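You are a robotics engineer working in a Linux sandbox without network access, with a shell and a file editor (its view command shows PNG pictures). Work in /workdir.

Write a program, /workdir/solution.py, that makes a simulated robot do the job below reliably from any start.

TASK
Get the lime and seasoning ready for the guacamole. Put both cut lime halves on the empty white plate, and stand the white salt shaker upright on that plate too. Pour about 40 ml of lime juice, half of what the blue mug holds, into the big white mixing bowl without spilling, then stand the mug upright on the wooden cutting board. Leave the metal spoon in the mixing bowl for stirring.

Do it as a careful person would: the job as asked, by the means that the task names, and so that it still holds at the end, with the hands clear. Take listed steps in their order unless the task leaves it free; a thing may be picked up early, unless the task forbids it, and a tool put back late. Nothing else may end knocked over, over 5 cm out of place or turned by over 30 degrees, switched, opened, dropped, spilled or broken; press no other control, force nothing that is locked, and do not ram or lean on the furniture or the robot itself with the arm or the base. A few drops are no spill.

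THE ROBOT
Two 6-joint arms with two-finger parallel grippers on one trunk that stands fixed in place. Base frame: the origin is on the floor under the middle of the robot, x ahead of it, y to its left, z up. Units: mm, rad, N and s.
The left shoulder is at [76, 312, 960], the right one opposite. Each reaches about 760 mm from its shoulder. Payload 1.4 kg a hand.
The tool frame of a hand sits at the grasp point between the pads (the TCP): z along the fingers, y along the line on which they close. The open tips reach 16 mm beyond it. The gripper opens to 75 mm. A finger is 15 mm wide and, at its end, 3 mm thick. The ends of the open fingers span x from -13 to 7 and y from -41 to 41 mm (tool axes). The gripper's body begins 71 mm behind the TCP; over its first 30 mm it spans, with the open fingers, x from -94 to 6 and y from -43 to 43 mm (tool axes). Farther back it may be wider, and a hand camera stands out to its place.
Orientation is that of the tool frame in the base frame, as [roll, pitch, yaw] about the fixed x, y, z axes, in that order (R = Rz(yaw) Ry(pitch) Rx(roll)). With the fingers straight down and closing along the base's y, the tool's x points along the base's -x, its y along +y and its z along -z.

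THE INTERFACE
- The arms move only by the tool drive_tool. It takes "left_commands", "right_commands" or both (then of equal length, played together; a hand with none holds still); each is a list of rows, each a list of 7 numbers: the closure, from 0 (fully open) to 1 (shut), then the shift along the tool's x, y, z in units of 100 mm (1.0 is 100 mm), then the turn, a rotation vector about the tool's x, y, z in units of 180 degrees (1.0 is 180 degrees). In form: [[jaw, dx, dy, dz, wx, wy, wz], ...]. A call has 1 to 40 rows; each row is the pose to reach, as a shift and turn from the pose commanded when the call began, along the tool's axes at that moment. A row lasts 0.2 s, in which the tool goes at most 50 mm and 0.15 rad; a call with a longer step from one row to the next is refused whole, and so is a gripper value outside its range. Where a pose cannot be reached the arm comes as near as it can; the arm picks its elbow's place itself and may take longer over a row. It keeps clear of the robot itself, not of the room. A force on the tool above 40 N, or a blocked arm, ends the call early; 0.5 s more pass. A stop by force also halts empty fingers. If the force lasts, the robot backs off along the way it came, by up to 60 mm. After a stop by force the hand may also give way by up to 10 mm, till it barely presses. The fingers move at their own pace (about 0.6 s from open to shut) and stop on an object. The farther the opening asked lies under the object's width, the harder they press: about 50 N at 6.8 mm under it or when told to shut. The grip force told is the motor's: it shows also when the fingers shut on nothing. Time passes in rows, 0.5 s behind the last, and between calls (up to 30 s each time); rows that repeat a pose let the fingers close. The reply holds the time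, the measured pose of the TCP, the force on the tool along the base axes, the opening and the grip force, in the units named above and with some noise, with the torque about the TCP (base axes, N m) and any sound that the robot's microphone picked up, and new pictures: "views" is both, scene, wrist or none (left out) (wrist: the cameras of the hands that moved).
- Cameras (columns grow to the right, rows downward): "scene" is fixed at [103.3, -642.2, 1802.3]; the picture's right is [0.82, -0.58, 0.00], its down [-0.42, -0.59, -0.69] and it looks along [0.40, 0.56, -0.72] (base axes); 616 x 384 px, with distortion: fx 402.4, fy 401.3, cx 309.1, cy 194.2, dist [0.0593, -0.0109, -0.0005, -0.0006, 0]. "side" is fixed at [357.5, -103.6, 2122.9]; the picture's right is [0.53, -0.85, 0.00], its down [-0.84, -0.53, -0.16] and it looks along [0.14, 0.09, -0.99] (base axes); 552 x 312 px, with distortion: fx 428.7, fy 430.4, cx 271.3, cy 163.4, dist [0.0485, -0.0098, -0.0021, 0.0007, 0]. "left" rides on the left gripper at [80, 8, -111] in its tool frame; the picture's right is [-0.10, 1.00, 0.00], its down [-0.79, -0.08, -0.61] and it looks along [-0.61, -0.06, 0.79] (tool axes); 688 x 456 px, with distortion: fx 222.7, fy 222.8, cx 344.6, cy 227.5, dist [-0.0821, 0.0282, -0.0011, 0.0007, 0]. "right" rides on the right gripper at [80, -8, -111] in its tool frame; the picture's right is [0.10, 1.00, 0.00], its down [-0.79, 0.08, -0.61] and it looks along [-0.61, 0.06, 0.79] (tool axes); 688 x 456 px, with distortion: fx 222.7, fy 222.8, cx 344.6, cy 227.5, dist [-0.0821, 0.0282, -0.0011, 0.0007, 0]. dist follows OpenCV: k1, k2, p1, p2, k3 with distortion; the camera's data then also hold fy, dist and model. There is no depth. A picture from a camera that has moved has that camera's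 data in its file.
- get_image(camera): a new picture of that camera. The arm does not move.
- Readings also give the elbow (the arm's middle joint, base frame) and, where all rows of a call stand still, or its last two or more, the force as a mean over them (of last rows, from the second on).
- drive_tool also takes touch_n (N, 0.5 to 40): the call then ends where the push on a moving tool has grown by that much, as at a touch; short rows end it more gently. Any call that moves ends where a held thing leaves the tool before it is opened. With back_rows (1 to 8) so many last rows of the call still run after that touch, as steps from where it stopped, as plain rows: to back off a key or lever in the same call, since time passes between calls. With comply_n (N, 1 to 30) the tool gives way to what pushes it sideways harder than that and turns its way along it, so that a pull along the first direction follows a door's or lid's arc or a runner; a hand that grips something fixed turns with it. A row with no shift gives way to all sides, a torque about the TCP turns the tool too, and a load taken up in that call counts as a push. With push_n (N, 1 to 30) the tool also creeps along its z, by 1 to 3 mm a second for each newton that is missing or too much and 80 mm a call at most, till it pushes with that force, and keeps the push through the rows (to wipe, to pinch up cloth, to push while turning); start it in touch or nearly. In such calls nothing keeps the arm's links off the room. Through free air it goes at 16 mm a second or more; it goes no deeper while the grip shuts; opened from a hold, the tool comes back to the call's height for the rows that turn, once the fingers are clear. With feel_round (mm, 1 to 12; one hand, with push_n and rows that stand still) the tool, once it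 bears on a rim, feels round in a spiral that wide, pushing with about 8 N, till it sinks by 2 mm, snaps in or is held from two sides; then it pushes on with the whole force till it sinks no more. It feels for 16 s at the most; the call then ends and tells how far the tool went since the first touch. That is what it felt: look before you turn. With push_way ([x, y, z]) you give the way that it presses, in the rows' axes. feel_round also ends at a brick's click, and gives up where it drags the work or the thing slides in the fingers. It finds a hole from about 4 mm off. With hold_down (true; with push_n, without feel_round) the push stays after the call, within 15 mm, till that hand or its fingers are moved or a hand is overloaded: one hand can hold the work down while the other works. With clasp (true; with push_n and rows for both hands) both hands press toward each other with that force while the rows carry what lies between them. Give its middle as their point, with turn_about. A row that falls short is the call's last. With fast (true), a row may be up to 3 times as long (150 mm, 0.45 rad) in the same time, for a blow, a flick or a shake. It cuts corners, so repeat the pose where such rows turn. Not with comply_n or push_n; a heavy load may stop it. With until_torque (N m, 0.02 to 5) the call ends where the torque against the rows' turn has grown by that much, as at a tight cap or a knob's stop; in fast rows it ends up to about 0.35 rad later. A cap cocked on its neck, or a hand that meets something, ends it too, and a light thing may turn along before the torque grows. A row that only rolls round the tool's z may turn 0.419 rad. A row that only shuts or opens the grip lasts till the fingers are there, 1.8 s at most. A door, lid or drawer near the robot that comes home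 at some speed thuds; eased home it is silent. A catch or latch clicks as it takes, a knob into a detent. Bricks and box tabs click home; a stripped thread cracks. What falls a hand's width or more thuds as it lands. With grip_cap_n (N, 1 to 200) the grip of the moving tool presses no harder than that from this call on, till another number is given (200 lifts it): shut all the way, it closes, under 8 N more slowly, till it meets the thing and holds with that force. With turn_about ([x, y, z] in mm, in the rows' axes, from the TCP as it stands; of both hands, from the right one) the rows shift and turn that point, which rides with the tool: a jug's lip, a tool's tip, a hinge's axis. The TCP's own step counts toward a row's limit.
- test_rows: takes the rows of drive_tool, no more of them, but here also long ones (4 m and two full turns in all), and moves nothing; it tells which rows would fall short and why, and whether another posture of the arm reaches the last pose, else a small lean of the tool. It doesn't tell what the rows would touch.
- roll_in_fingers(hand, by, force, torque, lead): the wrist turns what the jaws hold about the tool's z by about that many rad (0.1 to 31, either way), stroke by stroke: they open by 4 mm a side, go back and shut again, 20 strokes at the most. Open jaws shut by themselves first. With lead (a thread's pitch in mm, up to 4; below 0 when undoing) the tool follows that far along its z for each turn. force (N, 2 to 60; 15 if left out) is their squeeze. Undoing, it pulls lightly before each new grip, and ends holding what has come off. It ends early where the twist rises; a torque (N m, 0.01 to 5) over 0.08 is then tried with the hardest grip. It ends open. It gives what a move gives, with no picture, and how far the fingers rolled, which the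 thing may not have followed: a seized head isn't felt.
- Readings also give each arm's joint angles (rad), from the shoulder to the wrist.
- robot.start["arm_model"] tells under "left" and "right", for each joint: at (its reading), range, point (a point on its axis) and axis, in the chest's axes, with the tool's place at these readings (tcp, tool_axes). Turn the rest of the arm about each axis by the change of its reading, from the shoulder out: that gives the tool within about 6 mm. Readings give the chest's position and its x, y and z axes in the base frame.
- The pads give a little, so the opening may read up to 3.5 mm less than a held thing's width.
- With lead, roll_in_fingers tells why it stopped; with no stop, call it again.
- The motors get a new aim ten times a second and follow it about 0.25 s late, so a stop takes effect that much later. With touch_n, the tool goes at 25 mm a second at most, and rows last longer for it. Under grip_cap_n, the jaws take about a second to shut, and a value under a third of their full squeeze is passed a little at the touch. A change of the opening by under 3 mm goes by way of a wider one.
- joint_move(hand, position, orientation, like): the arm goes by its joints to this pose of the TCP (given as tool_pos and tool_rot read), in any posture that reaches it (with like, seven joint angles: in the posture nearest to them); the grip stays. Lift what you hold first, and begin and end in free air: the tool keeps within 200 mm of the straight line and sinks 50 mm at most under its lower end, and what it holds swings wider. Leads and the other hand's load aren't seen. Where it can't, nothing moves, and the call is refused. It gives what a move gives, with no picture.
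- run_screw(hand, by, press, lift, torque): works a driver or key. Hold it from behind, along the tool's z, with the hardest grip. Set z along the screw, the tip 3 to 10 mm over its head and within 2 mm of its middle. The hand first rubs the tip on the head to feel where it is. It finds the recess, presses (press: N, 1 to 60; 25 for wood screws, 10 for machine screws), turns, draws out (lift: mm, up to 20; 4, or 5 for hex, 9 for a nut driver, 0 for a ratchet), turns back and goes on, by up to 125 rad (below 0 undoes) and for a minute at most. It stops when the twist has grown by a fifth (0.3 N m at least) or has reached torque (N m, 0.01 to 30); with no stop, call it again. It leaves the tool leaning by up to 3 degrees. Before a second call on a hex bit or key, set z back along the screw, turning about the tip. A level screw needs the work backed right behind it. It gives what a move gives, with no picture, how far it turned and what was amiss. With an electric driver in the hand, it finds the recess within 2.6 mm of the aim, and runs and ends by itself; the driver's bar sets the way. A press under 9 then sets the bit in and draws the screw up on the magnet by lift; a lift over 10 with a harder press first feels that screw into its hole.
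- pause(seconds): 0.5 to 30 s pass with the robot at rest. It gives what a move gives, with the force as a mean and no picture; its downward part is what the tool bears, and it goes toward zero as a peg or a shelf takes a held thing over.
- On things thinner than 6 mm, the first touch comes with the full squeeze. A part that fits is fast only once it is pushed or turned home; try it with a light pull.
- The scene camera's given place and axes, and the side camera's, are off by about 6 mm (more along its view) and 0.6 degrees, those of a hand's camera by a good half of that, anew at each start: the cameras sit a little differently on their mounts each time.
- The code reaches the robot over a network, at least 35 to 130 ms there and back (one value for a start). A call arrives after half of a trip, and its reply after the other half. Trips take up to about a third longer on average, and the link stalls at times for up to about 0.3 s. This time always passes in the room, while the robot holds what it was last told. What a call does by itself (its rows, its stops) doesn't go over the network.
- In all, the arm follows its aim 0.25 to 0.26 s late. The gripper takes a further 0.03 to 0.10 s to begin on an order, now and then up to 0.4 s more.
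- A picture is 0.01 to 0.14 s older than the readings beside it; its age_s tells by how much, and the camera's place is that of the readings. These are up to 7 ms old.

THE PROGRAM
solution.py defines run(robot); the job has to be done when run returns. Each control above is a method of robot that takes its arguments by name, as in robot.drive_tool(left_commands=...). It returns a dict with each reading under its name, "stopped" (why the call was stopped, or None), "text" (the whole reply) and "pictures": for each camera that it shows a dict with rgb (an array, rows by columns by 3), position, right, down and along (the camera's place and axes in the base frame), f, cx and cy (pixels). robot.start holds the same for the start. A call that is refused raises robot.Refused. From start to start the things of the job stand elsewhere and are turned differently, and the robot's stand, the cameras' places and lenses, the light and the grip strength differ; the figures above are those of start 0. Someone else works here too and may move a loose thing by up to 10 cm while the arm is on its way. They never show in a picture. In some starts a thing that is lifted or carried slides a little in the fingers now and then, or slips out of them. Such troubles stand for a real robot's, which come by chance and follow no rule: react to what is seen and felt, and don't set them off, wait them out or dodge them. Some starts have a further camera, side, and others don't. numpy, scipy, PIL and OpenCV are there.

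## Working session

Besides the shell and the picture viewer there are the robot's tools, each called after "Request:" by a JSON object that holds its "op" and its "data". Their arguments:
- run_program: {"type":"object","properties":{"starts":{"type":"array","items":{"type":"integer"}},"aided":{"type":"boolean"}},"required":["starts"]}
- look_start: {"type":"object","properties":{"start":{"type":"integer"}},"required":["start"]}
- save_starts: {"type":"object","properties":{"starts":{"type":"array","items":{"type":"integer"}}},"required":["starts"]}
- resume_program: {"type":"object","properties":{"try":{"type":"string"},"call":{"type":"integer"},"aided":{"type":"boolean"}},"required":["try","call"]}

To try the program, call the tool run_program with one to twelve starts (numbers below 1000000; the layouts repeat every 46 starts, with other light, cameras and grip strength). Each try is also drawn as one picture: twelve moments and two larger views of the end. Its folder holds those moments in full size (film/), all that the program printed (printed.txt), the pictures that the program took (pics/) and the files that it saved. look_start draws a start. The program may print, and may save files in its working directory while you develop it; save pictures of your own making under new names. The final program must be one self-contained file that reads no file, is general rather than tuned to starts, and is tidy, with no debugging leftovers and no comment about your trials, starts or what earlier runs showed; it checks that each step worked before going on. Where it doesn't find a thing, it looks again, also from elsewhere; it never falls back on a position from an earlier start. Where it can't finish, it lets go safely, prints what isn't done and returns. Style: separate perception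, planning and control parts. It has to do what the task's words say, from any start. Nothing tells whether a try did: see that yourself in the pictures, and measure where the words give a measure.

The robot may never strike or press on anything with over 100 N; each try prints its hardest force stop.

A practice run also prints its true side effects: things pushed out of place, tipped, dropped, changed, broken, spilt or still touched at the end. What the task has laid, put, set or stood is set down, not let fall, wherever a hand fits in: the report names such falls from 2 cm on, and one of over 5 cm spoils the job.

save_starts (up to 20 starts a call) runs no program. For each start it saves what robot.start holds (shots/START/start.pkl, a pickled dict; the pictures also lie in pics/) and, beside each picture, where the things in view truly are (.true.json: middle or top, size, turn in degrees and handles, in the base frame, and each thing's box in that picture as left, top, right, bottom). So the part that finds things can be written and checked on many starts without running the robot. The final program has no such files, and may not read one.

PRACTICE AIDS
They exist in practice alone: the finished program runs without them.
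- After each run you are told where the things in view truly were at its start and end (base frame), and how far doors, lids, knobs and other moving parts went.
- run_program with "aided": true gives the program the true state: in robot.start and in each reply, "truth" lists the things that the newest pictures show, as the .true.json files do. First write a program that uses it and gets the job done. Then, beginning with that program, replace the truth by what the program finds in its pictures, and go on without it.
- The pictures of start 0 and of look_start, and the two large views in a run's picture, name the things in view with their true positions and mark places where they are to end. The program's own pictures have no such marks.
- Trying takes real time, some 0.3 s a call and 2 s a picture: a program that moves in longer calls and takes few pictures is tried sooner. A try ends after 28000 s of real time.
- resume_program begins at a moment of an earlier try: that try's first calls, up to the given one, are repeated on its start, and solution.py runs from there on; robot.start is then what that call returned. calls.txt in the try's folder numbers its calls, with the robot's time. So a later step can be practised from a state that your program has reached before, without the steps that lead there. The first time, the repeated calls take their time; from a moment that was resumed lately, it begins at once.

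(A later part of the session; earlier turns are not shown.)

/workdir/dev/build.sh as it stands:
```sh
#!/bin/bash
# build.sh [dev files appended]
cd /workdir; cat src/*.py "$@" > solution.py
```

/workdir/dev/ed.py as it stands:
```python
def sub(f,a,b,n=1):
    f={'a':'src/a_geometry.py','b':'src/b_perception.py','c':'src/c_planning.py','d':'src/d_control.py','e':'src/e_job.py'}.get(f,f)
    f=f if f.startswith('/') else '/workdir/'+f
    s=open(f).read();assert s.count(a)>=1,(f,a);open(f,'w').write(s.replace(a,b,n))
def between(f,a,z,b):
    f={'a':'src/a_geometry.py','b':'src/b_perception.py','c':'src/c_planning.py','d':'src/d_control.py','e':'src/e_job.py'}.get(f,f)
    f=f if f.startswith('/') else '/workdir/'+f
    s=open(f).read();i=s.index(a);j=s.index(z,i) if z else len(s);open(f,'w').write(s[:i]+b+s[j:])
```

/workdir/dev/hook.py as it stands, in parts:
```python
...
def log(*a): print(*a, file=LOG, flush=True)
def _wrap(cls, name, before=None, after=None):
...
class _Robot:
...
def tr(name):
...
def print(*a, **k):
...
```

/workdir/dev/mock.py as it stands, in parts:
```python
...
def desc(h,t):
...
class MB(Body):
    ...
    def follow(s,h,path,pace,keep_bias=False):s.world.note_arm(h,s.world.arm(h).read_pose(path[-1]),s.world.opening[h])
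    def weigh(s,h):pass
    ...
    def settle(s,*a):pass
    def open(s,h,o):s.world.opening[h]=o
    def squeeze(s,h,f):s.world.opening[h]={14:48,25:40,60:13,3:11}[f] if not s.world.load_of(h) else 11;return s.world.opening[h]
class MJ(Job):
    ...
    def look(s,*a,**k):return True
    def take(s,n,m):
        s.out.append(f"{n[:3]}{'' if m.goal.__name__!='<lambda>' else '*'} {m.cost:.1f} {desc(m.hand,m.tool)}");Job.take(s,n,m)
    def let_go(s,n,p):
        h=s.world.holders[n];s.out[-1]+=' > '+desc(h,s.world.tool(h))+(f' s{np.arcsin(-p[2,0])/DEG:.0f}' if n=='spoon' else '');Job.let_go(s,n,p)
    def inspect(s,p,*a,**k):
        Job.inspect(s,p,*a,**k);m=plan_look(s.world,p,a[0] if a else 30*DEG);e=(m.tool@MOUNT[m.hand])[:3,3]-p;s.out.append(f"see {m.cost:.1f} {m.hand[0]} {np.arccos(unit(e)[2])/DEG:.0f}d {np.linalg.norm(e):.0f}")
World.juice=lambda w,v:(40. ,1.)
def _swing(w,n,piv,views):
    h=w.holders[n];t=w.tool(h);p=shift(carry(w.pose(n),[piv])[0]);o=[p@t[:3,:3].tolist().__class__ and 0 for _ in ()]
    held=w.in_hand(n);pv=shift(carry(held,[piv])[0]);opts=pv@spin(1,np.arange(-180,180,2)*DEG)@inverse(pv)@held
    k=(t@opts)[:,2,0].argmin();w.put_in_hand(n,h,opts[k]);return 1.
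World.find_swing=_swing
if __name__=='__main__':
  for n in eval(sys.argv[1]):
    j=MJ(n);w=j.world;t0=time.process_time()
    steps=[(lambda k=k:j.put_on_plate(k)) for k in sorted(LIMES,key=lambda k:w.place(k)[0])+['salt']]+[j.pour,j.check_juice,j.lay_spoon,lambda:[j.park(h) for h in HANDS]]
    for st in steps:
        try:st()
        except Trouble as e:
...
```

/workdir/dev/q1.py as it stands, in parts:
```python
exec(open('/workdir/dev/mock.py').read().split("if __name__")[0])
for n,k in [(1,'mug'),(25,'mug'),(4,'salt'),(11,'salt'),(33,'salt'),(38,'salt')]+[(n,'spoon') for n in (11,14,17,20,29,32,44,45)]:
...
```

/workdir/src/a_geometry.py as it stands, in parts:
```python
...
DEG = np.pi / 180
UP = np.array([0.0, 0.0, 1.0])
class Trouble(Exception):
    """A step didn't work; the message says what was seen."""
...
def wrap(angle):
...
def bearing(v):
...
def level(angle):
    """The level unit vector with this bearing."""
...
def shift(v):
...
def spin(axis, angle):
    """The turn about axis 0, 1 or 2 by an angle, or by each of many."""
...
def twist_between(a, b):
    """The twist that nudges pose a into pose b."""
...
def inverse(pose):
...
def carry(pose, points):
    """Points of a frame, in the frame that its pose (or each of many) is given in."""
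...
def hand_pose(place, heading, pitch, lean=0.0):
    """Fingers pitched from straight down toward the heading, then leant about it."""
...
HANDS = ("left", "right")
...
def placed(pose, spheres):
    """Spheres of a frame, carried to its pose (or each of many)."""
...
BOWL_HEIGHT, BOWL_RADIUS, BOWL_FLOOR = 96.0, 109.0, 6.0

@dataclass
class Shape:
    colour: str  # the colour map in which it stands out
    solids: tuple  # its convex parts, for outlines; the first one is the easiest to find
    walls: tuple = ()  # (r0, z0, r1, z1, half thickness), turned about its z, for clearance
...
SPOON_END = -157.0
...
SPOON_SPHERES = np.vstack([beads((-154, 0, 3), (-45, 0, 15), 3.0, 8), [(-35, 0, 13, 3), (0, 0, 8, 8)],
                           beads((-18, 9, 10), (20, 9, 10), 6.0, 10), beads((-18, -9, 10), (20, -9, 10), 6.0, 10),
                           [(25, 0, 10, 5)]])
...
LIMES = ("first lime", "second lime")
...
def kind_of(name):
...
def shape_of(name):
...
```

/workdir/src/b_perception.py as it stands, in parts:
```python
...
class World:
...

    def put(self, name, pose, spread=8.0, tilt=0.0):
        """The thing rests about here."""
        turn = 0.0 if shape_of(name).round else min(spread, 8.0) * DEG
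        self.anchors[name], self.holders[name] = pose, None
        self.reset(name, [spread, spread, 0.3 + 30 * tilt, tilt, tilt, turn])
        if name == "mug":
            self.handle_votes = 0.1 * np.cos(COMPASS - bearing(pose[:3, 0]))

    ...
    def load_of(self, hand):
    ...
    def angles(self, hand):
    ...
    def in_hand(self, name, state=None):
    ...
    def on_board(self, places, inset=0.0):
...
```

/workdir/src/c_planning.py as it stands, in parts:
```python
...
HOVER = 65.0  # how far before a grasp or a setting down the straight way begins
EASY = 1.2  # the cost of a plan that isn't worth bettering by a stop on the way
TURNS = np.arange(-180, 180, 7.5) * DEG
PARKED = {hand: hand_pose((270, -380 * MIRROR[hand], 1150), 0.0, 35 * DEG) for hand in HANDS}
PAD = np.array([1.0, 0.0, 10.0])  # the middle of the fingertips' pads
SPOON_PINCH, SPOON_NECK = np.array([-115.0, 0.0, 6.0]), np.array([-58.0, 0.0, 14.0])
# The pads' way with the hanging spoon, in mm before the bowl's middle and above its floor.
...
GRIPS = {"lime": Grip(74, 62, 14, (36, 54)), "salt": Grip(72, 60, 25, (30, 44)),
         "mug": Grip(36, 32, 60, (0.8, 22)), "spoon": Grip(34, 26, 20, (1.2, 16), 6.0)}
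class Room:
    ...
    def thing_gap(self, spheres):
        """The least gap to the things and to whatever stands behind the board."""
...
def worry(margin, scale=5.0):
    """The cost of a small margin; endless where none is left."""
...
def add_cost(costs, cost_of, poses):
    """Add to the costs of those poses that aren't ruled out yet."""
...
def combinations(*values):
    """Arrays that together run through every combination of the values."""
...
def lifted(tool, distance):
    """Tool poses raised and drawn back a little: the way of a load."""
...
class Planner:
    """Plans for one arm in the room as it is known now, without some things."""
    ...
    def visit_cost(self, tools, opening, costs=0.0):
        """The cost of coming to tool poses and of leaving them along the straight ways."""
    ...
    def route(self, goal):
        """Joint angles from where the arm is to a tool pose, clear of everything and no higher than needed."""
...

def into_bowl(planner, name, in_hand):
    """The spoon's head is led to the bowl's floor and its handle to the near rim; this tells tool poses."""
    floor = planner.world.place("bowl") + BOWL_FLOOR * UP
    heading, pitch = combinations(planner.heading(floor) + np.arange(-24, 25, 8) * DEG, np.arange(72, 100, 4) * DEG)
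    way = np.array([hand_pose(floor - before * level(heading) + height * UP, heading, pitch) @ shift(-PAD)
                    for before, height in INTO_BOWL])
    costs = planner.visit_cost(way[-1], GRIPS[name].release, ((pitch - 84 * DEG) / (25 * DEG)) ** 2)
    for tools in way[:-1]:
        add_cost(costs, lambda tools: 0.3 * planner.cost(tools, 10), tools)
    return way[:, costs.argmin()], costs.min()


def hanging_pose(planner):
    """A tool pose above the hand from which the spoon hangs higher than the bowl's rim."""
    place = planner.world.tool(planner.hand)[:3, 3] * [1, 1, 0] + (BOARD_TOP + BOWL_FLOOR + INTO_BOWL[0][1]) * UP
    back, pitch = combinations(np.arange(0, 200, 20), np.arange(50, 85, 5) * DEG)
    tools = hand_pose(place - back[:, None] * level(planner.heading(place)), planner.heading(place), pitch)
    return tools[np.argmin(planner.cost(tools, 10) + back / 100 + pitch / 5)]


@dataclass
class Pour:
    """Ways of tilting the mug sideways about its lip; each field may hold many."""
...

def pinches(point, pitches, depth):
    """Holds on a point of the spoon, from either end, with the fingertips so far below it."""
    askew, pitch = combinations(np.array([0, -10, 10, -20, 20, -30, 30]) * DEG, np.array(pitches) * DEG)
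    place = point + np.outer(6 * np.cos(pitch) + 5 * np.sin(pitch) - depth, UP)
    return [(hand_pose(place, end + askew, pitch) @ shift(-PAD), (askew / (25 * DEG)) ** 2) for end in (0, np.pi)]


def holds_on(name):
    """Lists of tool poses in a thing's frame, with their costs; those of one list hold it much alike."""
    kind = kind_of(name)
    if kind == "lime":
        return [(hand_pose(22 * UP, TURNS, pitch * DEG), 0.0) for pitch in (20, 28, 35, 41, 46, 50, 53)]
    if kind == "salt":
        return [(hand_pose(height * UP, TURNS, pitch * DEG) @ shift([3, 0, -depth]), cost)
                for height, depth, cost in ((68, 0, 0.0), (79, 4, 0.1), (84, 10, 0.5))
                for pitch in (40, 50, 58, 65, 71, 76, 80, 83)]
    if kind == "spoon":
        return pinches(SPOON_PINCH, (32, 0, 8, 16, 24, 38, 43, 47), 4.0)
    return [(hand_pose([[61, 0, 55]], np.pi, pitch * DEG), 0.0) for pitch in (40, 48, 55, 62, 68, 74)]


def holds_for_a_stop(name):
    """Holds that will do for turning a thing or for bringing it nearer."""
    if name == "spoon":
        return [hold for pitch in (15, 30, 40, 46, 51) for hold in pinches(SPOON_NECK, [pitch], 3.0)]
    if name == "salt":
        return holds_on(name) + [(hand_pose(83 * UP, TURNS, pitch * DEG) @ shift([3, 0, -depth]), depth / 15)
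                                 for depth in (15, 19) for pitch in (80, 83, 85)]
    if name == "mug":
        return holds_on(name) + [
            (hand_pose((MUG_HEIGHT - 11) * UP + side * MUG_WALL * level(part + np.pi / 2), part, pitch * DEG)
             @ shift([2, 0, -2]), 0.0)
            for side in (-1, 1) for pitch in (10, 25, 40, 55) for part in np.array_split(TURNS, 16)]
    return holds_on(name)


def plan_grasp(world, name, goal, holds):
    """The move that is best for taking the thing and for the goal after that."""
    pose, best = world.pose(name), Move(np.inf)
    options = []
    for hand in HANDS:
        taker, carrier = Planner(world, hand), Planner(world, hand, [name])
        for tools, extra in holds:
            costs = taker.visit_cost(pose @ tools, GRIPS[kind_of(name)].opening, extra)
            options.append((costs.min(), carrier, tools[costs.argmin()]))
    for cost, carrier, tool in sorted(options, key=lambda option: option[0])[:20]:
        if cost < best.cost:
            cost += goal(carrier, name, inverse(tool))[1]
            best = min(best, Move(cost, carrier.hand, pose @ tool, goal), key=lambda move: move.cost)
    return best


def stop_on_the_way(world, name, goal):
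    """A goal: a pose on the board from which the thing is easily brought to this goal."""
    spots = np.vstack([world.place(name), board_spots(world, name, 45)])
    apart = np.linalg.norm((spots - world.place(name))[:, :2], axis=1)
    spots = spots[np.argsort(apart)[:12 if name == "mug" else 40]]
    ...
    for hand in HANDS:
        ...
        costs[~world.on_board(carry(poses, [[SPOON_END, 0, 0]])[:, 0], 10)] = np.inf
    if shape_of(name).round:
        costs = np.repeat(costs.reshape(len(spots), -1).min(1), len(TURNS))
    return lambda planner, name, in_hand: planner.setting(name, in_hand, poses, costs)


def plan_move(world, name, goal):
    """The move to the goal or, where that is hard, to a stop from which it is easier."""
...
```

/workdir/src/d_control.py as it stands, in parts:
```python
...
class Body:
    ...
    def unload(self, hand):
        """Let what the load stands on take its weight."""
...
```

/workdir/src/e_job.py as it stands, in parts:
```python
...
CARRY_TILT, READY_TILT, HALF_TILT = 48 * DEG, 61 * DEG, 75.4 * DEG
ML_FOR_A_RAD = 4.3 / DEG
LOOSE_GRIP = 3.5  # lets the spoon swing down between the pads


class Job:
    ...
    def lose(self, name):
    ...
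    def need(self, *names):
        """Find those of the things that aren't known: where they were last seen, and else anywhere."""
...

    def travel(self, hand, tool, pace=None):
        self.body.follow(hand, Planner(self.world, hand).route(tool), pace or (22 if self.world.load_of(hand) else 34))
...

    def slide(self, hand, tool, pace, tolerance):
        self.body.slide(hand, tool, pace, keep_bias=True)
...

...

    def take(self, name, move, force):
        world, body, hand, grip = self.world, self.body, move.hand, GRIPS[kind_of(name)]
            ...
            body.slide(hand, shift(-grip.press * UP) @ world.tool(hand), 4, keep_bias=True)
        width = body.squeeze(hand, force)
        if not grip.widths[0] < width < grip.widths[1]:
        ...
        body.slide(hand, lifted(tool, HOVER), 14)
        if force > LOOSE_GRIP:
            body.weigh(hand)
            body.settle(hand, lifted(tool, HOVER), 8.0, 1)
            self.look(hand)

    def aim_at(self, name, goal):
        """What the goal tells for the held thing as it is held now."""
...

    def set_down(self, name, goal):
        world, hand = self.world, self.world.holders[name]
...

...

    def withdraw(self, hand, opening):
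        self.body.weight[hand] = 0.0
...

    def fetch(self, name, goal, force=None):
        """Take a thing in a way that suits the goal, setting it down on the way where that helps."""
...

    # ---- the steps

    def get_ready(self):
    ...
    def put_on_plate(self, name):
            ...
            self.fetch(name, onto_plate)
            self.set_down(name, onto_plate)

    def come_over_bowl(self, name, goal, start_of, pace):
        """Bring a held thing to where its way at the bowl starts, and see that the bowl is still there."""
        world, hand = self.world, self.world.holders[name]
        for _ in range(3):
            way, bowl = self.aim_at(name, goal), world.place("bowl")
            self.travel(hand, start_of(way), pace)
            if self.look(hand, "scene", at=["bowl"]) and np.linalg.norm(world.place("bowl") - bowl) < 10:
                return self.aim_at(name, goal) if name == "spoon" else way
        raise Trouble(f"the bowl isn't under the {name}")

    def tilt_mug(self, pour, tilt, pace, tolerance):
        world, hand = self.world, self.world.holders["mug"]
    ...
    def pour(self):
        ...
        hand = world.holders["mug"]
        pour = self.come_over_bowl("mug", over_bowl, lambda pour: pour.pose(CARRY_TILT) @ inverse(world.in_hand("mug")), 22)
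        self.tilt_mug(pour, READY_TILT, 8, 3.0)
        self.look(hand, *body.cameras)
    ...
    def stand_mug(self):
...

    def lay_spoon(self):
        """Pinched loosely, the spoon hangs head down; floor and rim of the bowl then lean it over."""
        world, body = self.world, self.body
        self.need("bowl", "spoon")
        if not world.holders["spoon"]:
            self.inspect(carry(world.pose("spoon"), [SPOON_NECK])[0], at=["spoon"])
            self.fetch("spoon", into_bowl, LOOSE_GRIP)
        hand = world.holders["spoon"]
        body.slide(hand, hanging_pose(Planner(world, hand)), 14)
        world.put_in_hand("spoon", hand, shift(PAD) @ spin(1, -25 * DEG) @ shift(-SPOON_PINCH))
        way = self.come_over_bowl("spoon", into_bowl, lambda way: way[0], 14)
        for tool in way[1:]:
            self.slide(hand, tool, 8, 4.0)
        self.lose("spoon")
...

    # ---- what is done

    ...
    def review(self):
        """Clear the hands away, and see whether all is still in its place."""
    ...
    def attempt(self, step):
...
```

```bash
cd /workdir/dev && python - <<'E'
from ed import *
between('c','SPOON_PINCH, SPOON_NECK','\n\n@dataclass\nclass Grip','''SPOON_NECK = np.array([-58.0, 0.0, 14.0])
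''')
between('c','def into_bowl(','@dataclass\nclass Pour','''def into_bowl(planner, name, in_hand):
    """The hand rolls over, so that the spoon's head comes to the bowl's floor with its handle over the rim."""
    floor = planner.world.place("bowl") + BOWL_FLOOR * UP
    heading, pitch, roll, along = combinations(planner.heading(floor) + np.arange(-45, 46, 15) * DEG,
                                               np.arange(30, 80, 7) * DEG, np.arange(-135, 136, 9) * DEG, (-40, -25, -10, 5))
    poses = hand_pose([0, 0, 0], heading, pitch) @ spin(2, roll) @ in_hand
    slope = np.arcsin(-poses[:, 2, 0])
    poses[:, :3, 3] = floor + along[:, None] * level(bearing(poses[:, :3, 0]))
    spheres = placed(poses, SPOON_SPHERES)
    poses[:, 2, 3] += floor[2] - (spheres[..., 2] - spheres[..., 3]).min(1)

    def leaning(poses):
        gap = planner.room.thing_gap(placed(poses, SPOON_SPHERES[SPOON_SPHERES[:, 0] < -60]))
        return worry(gap, 3.0) + gap / 50

    costs = np.where(np.abs(slope - 46 * DEG) < 14 * DEG, ((slope - 46 * DEG) / (25 * DEG)) ** 2, np.inf)
    add_cost(costs, leaning, poses)
    costs = planner.visit_cost(poses @ inverse(in_hand), GRIPS[name].release, costs)
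    return poses[costs.argmin()], costs.min()


''')
between('c','def pinches(','def holds_on(','''def pinch(point, depth, heading, pitch, cost=0.0):
    """Holds on a point of the spoon, with the fingertips so far below it."""
    askew = np.array([0, -8, 8, -16, 16]) * DEG
    place = point + (6 * np.cos(pitch) + 5 * np.sin(pitch) - depth) * UP
    return hand_pose(place, heading + askew, pitch) @ shift(-PAD), cost + (askew / (20 * DEG)) ** 2


''')
sub('c','''        return pinches(SPOON_PINCH, (32, 0, 8, 16, 24, 38, 43, 47), 4.0)''','''        return [pinch(np.array([x, 0, z]), z - 2, 0.0, pitch * DEG, cost)
                for x, z, cost in ((-108, 7, 0.0), (-122, 5, 0.2)) for pitch in (20, 30, 38, 44)]''')
sub('c','''        return [hold for pitch in (15, 30, 40, 46, 51) for hold in pinches(SPOON_NECK, [pitch], 3.0)]''',
'''        return [pinch(SPOON_NECK, 3, end, pitch * DEG) for end in (0, np.pi) for pitch in (5, 15, 25, 33, 40, 46, 51)]''')
sub('e','LOOSE_GRIP = 3.5  # lets the spoon swing down between the pads\n','')
sub('e','def take(self, name, move, force):','def take(self, name, move):')
sub('e','body.squeeze(hand, force)','body.squeeze(hand, grip.force)')
sub('e','''        if force > LOOSE_GRIP:
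            body.weigh(hand)
            body.settle(hand, lifted(tool, HOVER), 8.0, 1)
            self.look(hand)
''','''        body.weigh(hand)
        body.settle(hand, lifted(tool, HOVER), 8.0, 1)
        self.look(hand)
''')
between('e','    def fetch(self','    # ---- the steps','''    def fetch(self, name, goal):
        """Take a thing in a way that suits the goal, setting it down on the way where that helps."""
        if self.world.holders[name]:
            self.set_down(name, onto_board)
        for _ in range(4):
            move = plan_move(self.world, name, goal)
            self.take(name, move)
            if move.goal is goal:
                return
            self.set_down(name, move.goal)
        raise Trouble(f"no good hold on the {name} was found")

''')
between('e','    def lay_spoon(self','    # ---- what is done','''    def lay_spoon(self):
        world = self.world
        self.need("bowl", "spoon")
        if not world.holders["spoon"]:
            self.inspect(carry(world.pose("spoon"), [SPOON_NECK])[0], at=["spoon"])
        self.fetch("spoon", into_bowl)
        hand = world.holders["spoon"]
        self.lower("spoon", into_bowl, "bowl")
        self.lose("spoon")
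        self.withdraw(hand, GRIPS["spoon"].release)
        self.spoon_laid = True

''')
between('e','    def set_down(self','    def withdraw(self','''    def lower(self, name, goal, *support):
        """Bring a held thing to its goal, looking twice on the way; tell its pose there."""
        world, hand = self.world, self.world.holders[name]
        for count in range(4):
            pose = self.aim_at(name, goal)
            hover = lifted(pose @ inverse(world.in_hand(name)), HOVER)
            if count and np.linalg.norm(twist_between(world.tool(hand), hover) * [1, 1, 1, 150, 150, 150]) < 35:
                break
            self.travel(hand, hover)
            if not self.look(hand, "scene", at=support):
                raise Trouble(f"the {support[0]} isn't under the {name}")
        self.slide(hand, lifted(pose @ inverse(world.in_hand(name)), 20), 12, 3.0)
        self.look(hand)
        tool = pose @ inverse(world.in_hand(name))
        self.body.slide(hand, shift(-2 * UP) @ tool, 6, keep_bias=True)
        self.body.settle(hand, tool, 3.0, 2)
        self.body.unload(hand)
        return pose

    def set_down(self, name, goal, *support):
        hand = self.world.holders[name]
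        self.world.put(name, self.lower(name, goal, *support), 4.0)
        self.withdraw(hand, GRIPS[kind_of(name)].release)
        if not self.look(hand, at=[name]):
            self.lose(name)
            raise Trouble(f"the {name} isn't where it was set down")

''')
sub('e','self.set_down(name, onto_plate)','self.set_down(name, onto_plate, "plate")')
between('e','    def come_over_bowl(self','    def tilt_mug(self','')
between('e','        pour = self.come_over_bowl(','        self.tilt_mug(pour, READY_TILT','''        for _ in range(3):
            pour, bowl = self.aim_at("mug", over_bowl), world.place("bowl")
            self.travel(hand, pour.pose(CARRY_TILT) @ inverse(world.in_hand("mug")))
            if self.look(hand, "scene", at=["bowl"]) and np.linalg.norm(world.place("bowl") - bowl) < 10:
                break
        else:
            raise Trouble("the bowl isn't under the mug")
''')
between('e','    def travel(self','    def slide(self','''    def travel(self, hand, tool):
        self.body.follow(hand, Planner(self.world, hand).route(tool), 22 if self.world.load_of(hand) else 34)
        self.body.settle(hand, tool, 8.0, 2)

''')
f='/workdir/dev/mock.py'
between(f,'    def let_go(s,n,p)',"    def inspect(",'''    def lower(s,n,*a):
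        p=Job.lower(s,n,*a);h=s.world.holders[n];s.out[-1]+=' > '+desc(h,s.world.tool(h))+(f' s{np.arcsin(-p[2,0])/DEG:.0f} roll{s.world.angles(h)[5]/DEG:.0f}' if n=='spoon' else '');return p
''')
between(f,'def _swing(',"if __name__",'')
between(f,'    def inspect(s',"World.juice",'')
sub(f,"{14:48,25:40,60:13,3:11}","{14:48,25:40,60:13,20:11}")
sub(f,"[j.pour,j.check_juice,j.lay_spoon,","[j.pour,j.stand_mug,j.lay_spoon,")
sub(f,"    for st in steps:\n","""    if len(sys.argv)>2:
        for k,o in zip(LIMES+('salt',),([43,0,6],[-20,38,6],[-10,-20,6])):
            if not (k=='salt' and sys.argv[2]=='salt'):w.put(k,shift(w.place('plate')+o),1.)
        steps={'mug':steps[3:],'salt':steps[2:3],'pour':steps[3:5]}[sys.argv[2]]
    for st in steps:
""")
E
cd ..; export OMP_NUM_THREADS=1 OPENBLAS_NUM_THREADS=1; (python dev/mock.py "range(0,23)" mug > dev/mock_a.txt 2>&1 & python dev/mock.py "range(23,46)" mug > dev/mock_b.txt 2>&1; wait); cat dev/mock_a.txt dev/mock_b.txt | sed 's/ mug[^!]*| spo/ spo/' | cut -c1-200
```

```text
0 8s spo 1.0 r p38 h51 > r p65 h114 s50 roll-101
1 4s !!the spo 0.8 l p44 h-58 > l p51 h114 s50 roll102
2 2s spo 0.8 l p38 h18 > l p65 h-114 s50 roll-101
3 4s spo 1.0 r p38 h51 > r p65 h114 s50 roll-101
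4 4s spo 0.8 l p44 h-26 > l p51 h-114 s50 roll-102
5 3s spo 0.8 l p38 h-38 > l p65 h-114 s50 roll-101
6 2s spo 0.8 l p38 h5 > l p65 h-114 s50 roll-101
7 9s spo 1.0 r p44 h55 > r p65 h112 s49 roll-98
8 6s spo 1.0 r p44 h55 > r p65 h112 s49 roll-98
9 6s spo 0.7 l p44 h18 > l p51 h114 s50 roll102
10 3s spo 0.7 l p44 h14 > l p51 h-114 s50 roll-102
11 5s mug* 1.0 l p40 h6 > l p40 h-36 | mug 0.9 r p68 h33 > r p68 h3 | !!the spoon is out of reach @lay_spoon/fetch/plan_move
12 2s spo 0.8 l p38 h17 > l p65 h114 s50 roll101
13 6s spo 1.0 r p38 h51 > r p65 h114 s50 roll-101
14 7s spo 1.0 r p38 h51 > r p65 h114 s50 roll-101
15 9s mug* 0.5 l p40 h38 > l p40 h-35 | mug 0.3 l p48 h17 > l p48 h-3 | !!the spoon is out of reach @lay_spoon/fetch/plan_move
16 3s spo 0.8 l p38 h15 > l p65 h-114 s50 roll-101
17 6s spo 1.0 r p44 h55 > r p65 h112 s49 roll-98
18 6s mug* 0.6 l p40 h-45 > l p40 h40 | mug 0.3 l p40 h-28 > l p40 h2 | !!the spoon is out of reach @lay_spoon/fetch/plan_move
19 9s spo 1.0 r p44 h55 > r p65 h112 s49 roll-98
20 7s mug* 0.6 l p55 h-30 > l p55 h36 | mug 0.4 r p68 h-30 > r p68 h-2 | !!the spoon is out of reach @lay_spoon/fetch/plan_move
21 3s spo 0.8 l p38 h16 > l p65 h-114 s50 roll-101
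22 4s spo 0.7 l p44 h-28 > l p51 h-97 s50 roll-80
23 4s spo 0.6 l p44 h-2 > l p51 h97 s50 roll81
24 7s spo 0.7 l p44 h-16 > l p51 h-114 s50 roll-102
25 5s !!the mug is out of reach @pour/fetch/plan_move | !!the spoon is out of reach @lay_spoon/fetch/plan_move
26 3s mug 0.8 l p40 h70 > l p40 h-3 | !!the spoon is out of reach @lay_spoon/fetch/plan_move
27 6s spo 0.7 l p44 h-19 > l p51 h-97 s50 roll-82
28 8s spo 1.0 r p44 h55 > r p65 h112 s49 roll-98
29 4s spo 1.0 r p44 h55 > r p65 h112 s49 roll-98
30 8s spo 1.0 r p44 h55 > r p65 h112 s49 roll-98
31 2s spo 0.8 l p38 h-1 > l p65 h114 s50 roll101
32 5s mug* 0.7 r p62 h43 > r p62 h-29 | mug 0.5 l p68 h31 > l p68 h2 | !!the spoon is out of reach @lay_spoon/fetch/plan_move
33 10s spo 1.0 r p44 h55 > r p65 h112 s49 roll-98
34 4s spo 0.7 l p44 h4 > l p51 h-114 s50 roll-102
35 4s spo 1.0 l p44 h-65 > l p51 h106 s48 roll91
36 4s spo 0.7 l p44 h-28 > l p51 h-97 s50 roll-80
37 4s spo 0.7 l p44 h9 > l p51 h115 s50 roll101
38 7s spo 1.0 r p44 h55 > r p65 h112 s49 roll-98
39 2s spo 0.7 l p44 h-0 > l p51 h-114 s50 roll-102
40 3s spo 0.6 l p38 h-28 > l p37 h88 s40 roll78
41 5s spo 0.7 l p44 h-4 > l p51 h114 s50 roll102
42 7s spo 0.8 l p38 h6 > l p65 h114 s50 roll101
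43 10s mug* 0.5 l p40 h34 > l p40 h-35 | mug 0.3 l p48 h17 > l p48 h-3 | !!the spoon is out of reach @lay_spoon/fetch/plan_move
44 4s spo 1.0 r p44 h39 > r p58 h108 s48 roll-95
45 6s spo 1.4 r p30 h38 > r p72 h115 s48 roll-100
```

```bash
cd /workdir && cat > dev/g1.py <<'E'
__name__='x'
exec(open('/workdir/dev/mock.py').read())
for n in eval(sys.argv[1]):
    j=MJ(n);w=j.world
    for k,o in zip(LIMES+('salt',),([43,0,6],[-20,38,6],[-10,-20,6])):w.put(k,shift(w.place('plate')+o),1.)
    name,goal='mug',over_bowl
    if sys.argv[2]=='spoon':
        try:j.pour();j.stand_mug()
        except Trouble as e:print(e)
        name,goal='spoon',into_bowl
    print(n,{k:(w.place(k)[:2].round(),round(bearing(w.pose(k)[:3,0])/DEG)) for k in('board','bowl','mug','spoon')})
    stop=stop_on_the_way(w,name,goal);cl={k:c.cell_contents for k,c in zip(stop.__code__.co_freevars,stop.__closure__)}
    ok=np.isfinite(cl['costs']);print(' feasible stops',ok.sum(),'yaws',np.unique((bearing(cl['poses'][ok][:,:3,0])/DEG).round()))
    for h in HANDS:
        t=Planner(w,h);c=Planner(w,h,[name]);o=[]
        for tools,extra in holds_for_a_stop(name):
            cs=t.visit_cost(w.pose(name)@tools,GRIPS[name].opening,extra)
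            if np.isfinite(cs.min()):o.append((round(cs.min(),1),desc(h,w.pose(name)@tools[cs.argmin()]),round(stop(c,name,inverse(tools[cs.argmin()]))[1],1)))
        print(' ',h,len(o),[(float(a),b,float(c)) for a,b,c in sorted(o,key=lambda x:x[0]+x[2])[:6]])
E
export OMP_NUM_THREADS=1 OPENBLAS_NUM_THREADS=1; python dev/g1.py "[11,15,18,20,26,32,43]" spoon | cut -c1-330;  python dev/g1.py "[1,25]" mug | cut -c1-330
```

```text
11 {'board': (array([674.,  10.]), 1), 'bowl': (array([760.,  40.]), 0), 'mug': (array([ 576., -188.]), -165), 'spoon': (array([633., 237.]), -177)}
 feasible stops 129 yaws [-82. -75. -68. -60. -52. -45. -38. -30. -23. -15.  -7.   0.   7.  15.  23.  30.  38.  45.  52.  60.  68.  75.  82.]
  left 1 [(0.1, 'l p51 h9', inf)]
  right 0 []
15 {'board': (array([574., 210.]), 1), 'bowl': (array([660., 240.]), 0), 'mug': (array([476.,  12.]), 142), 'spoon': (array([408., 451.]), 180)}
 feasible stops 183 yaws [-82. -75. -68. -60. -52. -45. -38. -30. -23. -15.  -7.   0.   7.  15.  23.  30.  38.  45.  52.  60.  68.  75.  82.]
  left 6 [(0.3, 'l p15 h-20', inf), (0.1, 'l p25 h-21', inf), (0.0, 'l p33 h-21', inf), (0.1, 'l p40 h-21', inf), (0.1, 'l p46 h-21', inf), (0.1, 'l p51 h-21', inf)]
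  right 0 []
18 {'board': (array([574., 310.]), 1), 'bowl': (array([660., 340.]), 0), 'mug': (array([476., 112.]), 158), 'spoon': (array([505., 412.]), -88)}
 feasible stops 177 yaws [-75. -68. -60. -52. -45. -38. -30. -23. -15.  -7.   0.   7.  15.  23.  30.  38.  45.  52.  60.  68.  75.  82.  90.]
  left 4 [(0.9, 'l p33 h55', inf), (0.5, 'l p40 h64', inf), (0.5, 'l p46 h64', inf), (0.5, 'l p51 h64', inf)]
  right 0 []
20 {'board': (array([674., -90.]), 1), 'bowl': (array([760., -60.]), 0), 'mug': (array([ 576., -288.]), -180), 'spoon': (array([598., 102.]), -168)}
 feasible stops 133 yaws [-82. -75. -68. -60. -52. -45. -38. -30. -23. -15.  -7.   0.   7.  15.  23.  30.  38.  45.  52.  60.  68.  75.  82.]
  left 1 [(0.3, 'l p51 h22', inf)]
  right 0 []
26 {'board': (array([524., 460.]), 1), 'bowl': (array([610., 490.]), 0), 'mug': (array([516., 262.]), 172), 'spoon': (array([405., 663.]), 172)}
 feasible stops 183 yaws [-52. -45. -38. -30. -23. -15.  -7.   0.   7.  15.  23.  30.  38.  45.  52.  60.  68.  75.  82.  90.  98. 105.]
  left 3 [(0.3, 'l p40 h-42', inf), (0.2, 'l p46 h-50', inf), (0.2, 'l p51 h-50', inf)]
  right 0 []
32 {'board': (array([674.,  10.]), 1), 'bowl': (array([760.,  40.]), 0), 'mug': (array([ 576., -128.]), 142), 'spoon': (array([609., 225.]), 168)}
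 feasible stops 108 yaws [-82. -75. -68. -60. -52. -45. -38. -30. -23. -15.  -7.   0.   7.  15.  23.  30.  38.  45.  52.  60.  68.  82.]
  left 2 [(0.1, 'l p46 h-4', inf), (0.1, 'l p51 h-4', inf)]
  right 0 []
43 {'board': (array([574., 210.]), 1), 'bowl': (array([660., 240.]), 0), 'mug': (array([476.,  12.]), 142), 'spoon': (array([518., 412.]), -167)}
 feasible stops 187 yaws [-82. -75. -68. -60. -52. -45. -38. -30. -23. -15.  -7.   0.   7.  15.  23.  30.  38.  45.  52.  60.  68.  75.  82.]
  left 4 [(0.0, 'l p33 h-1', inf), (0.0, 'l p40 h-1', inf), (0.0, 'l p46 h-1', inf), (0.1, 'l p51 h-1', inf)]
  right 0 []
1 {'board': (array([624.,  60.]), 1), 'bowl': (array([710.,  90.]), 0), 'mug': (array([500.,  39.]), 6), 'spoon': (array([542., 159.]), -63)}
 feasible stops 268 yaws [-180. -172. -165. -158. -150. -142. -135. -128. -120. -112. -105.  -98.  -90.   90.   98.  105.  112.  120.  128.  135.  142.  150.  158.  165.  172.]
  left 19 [(1.1, 'l p55 h-59', 0.5), (0.9, 'l p55 h40', 1.2), (1.0, 'l p55 h57', 1.1), (0.9, 'l p55 h-35', 1.3), (0.2, 'l p40 h-35', inf), (0.2, 'l p40 h-12', inf)]
  right 11 [(1.0, 'r p55 h39', 0.8), (0.5, 'r p40 h-13', inf), (0.9, 'r p55 h-36', inf), (0.8, 'r p55 h-13', inf), (0.8, 'r p55 h2', inf), (0.8, 'r p55 h17', inf)]
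25 {'board': (array([624., -40.]), 1), 'bowl': (array([710., -10.]), 0), 'mug': (array([506., -54.]), -2), 'spoon': (array([507., 152.]), -161)}
 feasible stops 270 yaws [-180. -172. -165. -158. -150. -142. -135. -128. -120. -112. -105.  -98.  -90.   90.   98.  105.  112.  120.  128.  135.  142.  150.  158.  165.  172.]
  left 8 [(0.9, 'l p55 h-36', inf), (0.8, 'l p55 h-12', inf), (0.8, 'l p55 h3', inf), (0.8, 'l p55 h18', inf), (0.8, 'l p55 h-20', inf), (0.8, 'l p55 h3', inf)]
  right 20 [(1.0, 'r p55 h57', 0.5), (0.9, 'r p55 h40', 0.7), (1.1, 'r p55 h-59', 0.6), (0.9, 'r p55 h-42', 0.8), (0.9, 'r p55 h33', 0.9), (0.2, 'r p40 h-35', inf)]
```

```bash
cd /workdir/dev && python - <<'E'
from ed import *
sub('c','key=lambda option: option[0])[:20]:','key=lambda option: option[0]):')
between('c','    if name == "spoon":\n        costs[~world','    return lambda planner','''    easy = np.argsort(costs)[:200]
    turns = np.abs(wrap(bearing(poses[:, None, :3, 0]) - bearing(poses[easy, :3, 0])))
    if shape_of(name).round:
        costs = np.repeat(costs.reshape(len(spots), -1).min(1), len(TURNS))
    else:
        gone = cdist(poses[:, :2, 3], poses[easy, :2, 3])
        costs = np.minimum(costs, np.min(costs[easy] + SECOND_STOP + turns / (40 * DEG) + gone / 200, 1))
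    if name == "spoon":
        costs[~world.on_board(carry(poses, [[SPOON_END, 0, 0]])[:, 0], 10)] = np.inf
''')
sub('c','TURNS = np','SECOND_STOP = 2.0  # the cost of needing a further stop\nTURNS = np')
sub('c','''    easy = np.argsort(costs)[:200]
    turns = np.abs(wrap(bearing(poses[:, None, :3, 0]) - bearing(poses[easy, :3, 0])))
    if shape_of(name).round:
        costs = np.repeat(costs.reshape(len(spots), -1).min(1), len(TURNS))
    else:
''','''    if shape_of(name).round:
        costs = np.repeat(costs.reshape(len(spots), -1).min(1), len(TURNS))
    else:
        easy = np.argsort(costs)[:200]
        turns = np.abs(wrap(bearing(poses[:, None, :3, 0]) - bearing(poses[easy, :3, 0])))
''')
E
cd ..; export OMP_NUM_THREADS=1 OPENBLAS_NUM_THREADS=1; (python dev/mock.py "[1,11,15,18,0,7]" mug > dev/mock_a.txt 2>&1 & python dev/mock.py "[20,25,26,32,43,45]" mug > dev/mock_b.txt 2>&1; wait); cat dev/mock_a.txt dev/mock_b.txt | cut -c1-260;  python dev/mock.py "[4,11,33,38]" salt
```

```text
1 6s mug* 1.5 l p55 h-59 > l p55 h41 | mug 0.4 l p55 h-50 > l p55 h4 | spo 0.8 l p44 h-58 > l p51 h114 s50 roll102
11 12s mug* 1.0 l p40 h6 > l p40 h-36 | mug 0.9 r p68 h33 > r p68 h3 | spo* 5.6 l p51 h9 > l p51 h-41 s-0 roll-35 | spo* 5.7 l p51 h-41 > l p51 h-41 s-0 roll-35 | spo* 5.7 l p51 h-41 > l p51 h-41 s-0 roll-35 | spo* 5.7 l p51 h-41 > l p51 h-41 s-0 roll-35 | !!n
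15 16s mug* 0.5 l p40 h38 > l p40 h-35 | mug 0.3 l p48 h17 > l p48 h-3 | spo* 5.0 l p40 h-21 > l p40 h-70 s-0 roll-78 | spo* 5.2 l p25 h-62 > l p25 h-76 s-0 roll-80 | spo 2.2 r p38 h23 > r p72 h130 s47 roll-113
18 21s mug* 0.6 l p40 h-45 > l p40 h40 | mug 0.3 l p40 h-28 > l p40 h2 | spo* 5.3 l p46 h64 > l p46 h71 s-0 roll82 | spo* 5.3 l p33 h70 > l p33 h70 s-0 roll76 | spo* 5.3 l p33 h70 > l p33 h70 s-0 roll76 | spo* 5.3 l p33 h70 > l p33 h70 s-0 roll76 | !!no good h
0 10s mug* 0.5 r p40 h-29 > r p40 h24 | mug 0.3 l p68 h-16 > l p68 h1 | spo* 1.4 l p46 h10 > l p46 h-63 s-0 roll-65 | spo 1.0 r p38 h51 > r p65 h114 s50 roll-101
7 10s mug* 0.5 r p40 h16 > r p40 h-28 | mug 0.4 r p62 h24 > r p62 h-0 | spo* 1.2 l p46 h-7 > l p46 h-60 s-0 roll-62 | spo 1.0 r p44 h55 > r p65 h112 s49 roll-98
20 14s mug* 0.6 l p55 h-30 > l p55 h36 | mug 0.4 r p68 h-30 > r p68 h-2 | spo* 4.5 l p51 h22 > l p51 h-56 s-0 roll-55 | spo* 4.0 l p51 h-48 > l p51 h-55 s-0 roll-53 | spo* 4.0 l p46 h-47 > l p46 h-54 s-0 roll-53 | spo 1.4 r p44 h52 > r p65 h113 s44 roll-98
25 9s mug* 1.5 r p55 h57 > r p55 h-50 | mug 0.5 r p62 h49 > r p62 h-0 | spo* 1.2 l p46 h34 > l p46 h-60 s-0 roll-62 | spo 1.0 r p44 h55 > r p65 h112 s49 roll-98
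26 15s mug 0.8 l p40 h70 > l p40 h-3 | spo* 5.1 l p40 h-42 > l p40 h-71 s-0 roll-79 | spo* 5.4 l p40 h-71 > l p40 h-71 s-0 roll-79 | spo* 5.4 l p40 h-71 > l p40 h-71 s-0 roll-79 | spo* 5.4 l p40 h-71 > l p40 h-71 s-0 roll-79 | !!no good hold on the spoon was f
32 14s mug* 0.7 r p62 h43 > r p62 h-29 | mug 0.5 l p68 h31 > l p68 h2 | spo* 4.8 l p51 h-4 > l p51 h-65 s-0 roll-69 | spo* 3.3 l p51 h-57 > l p51 h-62 s-0 roll-64 | spo 1.9 r p38 h41 > r p72 h130 s47 roll-112
43 22s mug* 0.5 l p40 h34 > l p40 h-35 | mug 0.3 l p48 h17 > l p48 h-3 | spo* 5.1 l p46 h-1 > l p46 h70 s-0 roll79 | spo* 4.8 r p51 h3 > r p51 h10 s-0 roll-7 | spo* 4.6 r p51 h2 > r p51 h15 s-0 roll-12 | spo* 1.8 l p40 h-74 > l p40 h12 s-0 roll11 | !!no good h
45 8s mug 0.3 l p62 h-14 > l p62 h-3 | spo* 2.0 l p51 h18 > l p51 h-68 s-0 roll-74 | spo 1.4 r p30 h38 > r p72 h115 s48 roll-100
4 3s !!the salt is out of reach @<lambda>/put_on_plate/fetch/plan_move
11 5s sal* 3.4 r p80 h-3 > r p80 h1 | sal 0.2 r p58 h1 > r p58 h-3
33 7s sal* 2.9 r p80 h5 > r p80 h2 | sal 0.2 r p58 h2 > r p58 h10
38 3s sal 2.1 r p76 h12 > r p76 h-9
```

```bash
cd /workdir/dev && python - <<'E'
from ed import *
sub('c','''        costs[~world.on_board(carry(poses, [[SPOON_END, 0, 0]])[:, 0], 10)] = np.inf
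''','''        costs[~world.on_board(carry(poses, [[SPOON_END, 0, 0]])[:, 0], 10)] = np.inf
        poses = np.vstack([poses @ spin(0, lean * DEG) for lean in (0, -20, 20)])
        costs = np.r_[costs, costs + 0.2, costs + 0.2]
''')
sub('c','''        return [pinch(np.array([x, 0, z]), z - 2, 0.0, pitch * DEG, cost)
                for x, z, cost in ((-108, 7, 0.0), (-122, 5, 0.2)) for pitch in (20, 30, 38, 44)]''','''        return [pinch(np.array([x, 0, z]), z - 2, end, pitch * DEG, cost) for end in (0, np.pi)
                for x, z, cost in ((-108, 7, 0.0), (-122, 5, 0.2)) for pitch in (18, 28, 37, 44)]''')
sub('c','np.arange(30, 80, 7) * DEG, np.arange(-135','np.arange(30, 94, 7) * DEG, np.arange(-135')
sub('b','''        self.anchors[name], self.holders[name] = pose, None
''','''        self.anchors[name], self.holders[name] = shift(pose[:3, 3]) @ spin(2, bearing(pose[:3, 0])), None
''')
sub('b','def put(self, name, pose, spread=8.0, tilt=0.0):','def put(self, name, pose, spread):')
sub('b','[spread, spread, 0.3 + 30 * tilt, tilt, tilt, turn]','[spread, spread, 0.3, 0, 0, turn]')
E
cd ..; export OMP_NUM_THREADS=1 OPENBLAS_NUM_THREADS=1; (python dev/mock.py "[1,11,15,18,0,7]" mug > dev/mock_a.txt 2>&1 & python dev/mock.py "[20,25,26,32,43,45]" mug > dev/mock_b.txt 2>&1; wait); cat dev/mock_a.txt dev/mock_b.txt | sed 's/ mug[^!]*| spo\*/ spo*/' | cut -c1-260
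```

```text
1 10s mug* 1.5 l p55 h-59 > l p55 h41 | mug 0.4 l p55 h-50 > l p55 h4 | spo 0.8 l p44 h-58 > l p51 h114 s50 roll102
11 14s spo* 2.1 l p51 h9 > l p54 h-70 s-0 roll-77 | spo 1.3 r p44 h42 > r p65 h123 s51 roll-108
15 7s mug* 0.5 l p40 h38 > l p40 h-35 | mug 0.3 l p48 h17 > l p48 h-3 | spo 0.6 l p37 h-18 > l p86 h-12 s48 roll-10
18 7s mug* 0.6 l p40 h-45 > l p40 h40 | mug 0.3 l p40 h-28 > l p40 h2 | spo 1.0 l p37 h57 > l p86 h-25 s49 roll-20
0 10s spo* 1.3 l p40 h10 > l p44 h-80 s-0 roll-87 | spo 0.9 r p37 h36 > r p65 h114 s50 roll-101
7 10s spo* 1.2 l p33 h-7 > l p38 h-66 s-0 roll-70 | spo 0.8 r p37 h46 > r p65 h-114 s50 roll101
20 8s spo* 1.8 l p51 h22 > l p51 h-78 s-0 roll-87 | spo 1.1 r p44 h51 > r p58 h-118 s47 roll104
25 13s spo* 1.2 l p33 h34 > l p38 h-66 s-0 roll-70 | spo 0.8 r p37 h46 > r p65 h-114 s50 roll101
26 8s spo* 0.7 l p46 h-50 > l p46 h-2 s-0 roll-1 | spo 0.6 l p37 h-1 > l p86 h13 s49 roll1
32 11s spo* 3.0 l p46 h-4 > l p49 h-70 s-0 roll-76 | spo 2.0 r p37 h33 > r p72 h122 s48 roll-104
43 12s spo* 0.6 l p40 h-1 > l p40 h-0 s-0 roll-0 | spo 0.6 l p37 h-0 > l p86 h-12 s48 roll-10
45 7s spo* 1.5 l p46 h18 > l p49 h-72 s-0 roll-81 | spo 1.0 r p44 h43 > r p58 h118 s47 roll-104
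```

```bash
cd /workdir && cat > dev/x5.py <<'E'


_wrap(Job, 'withdraw', lambda j, *a: log('   SPOON before', tr('spoon')), None)
_wrap(Job, 'look', None, lambda j, r, *a, **k: log('   spoon', tr('spoon')) if j.world.holders.get('spoon') else 0)
def run(robot):
    j = Job(_Robot(robot)); w = j.world; b = j.body
    try:
        j.get_ready()
        j.attempt(j.lay_spoon)
        h = min(HANDS, key=lambda h: np.linalg.norm(w.tool(h)[:3, 3] - w.place('bowl')))
        j.look(h)
        j.inspect(w.place('bowl') + 30 * UP); log(tr('spoon'))
        j.review(); log(tr('spoon'))
    except Exception:
        log(traceback.format_exc()); print(traceback.format_exc()[-300:])
E
dev/build.sh dev/hook.py dev/x5.py
```

```text
(no output)
```

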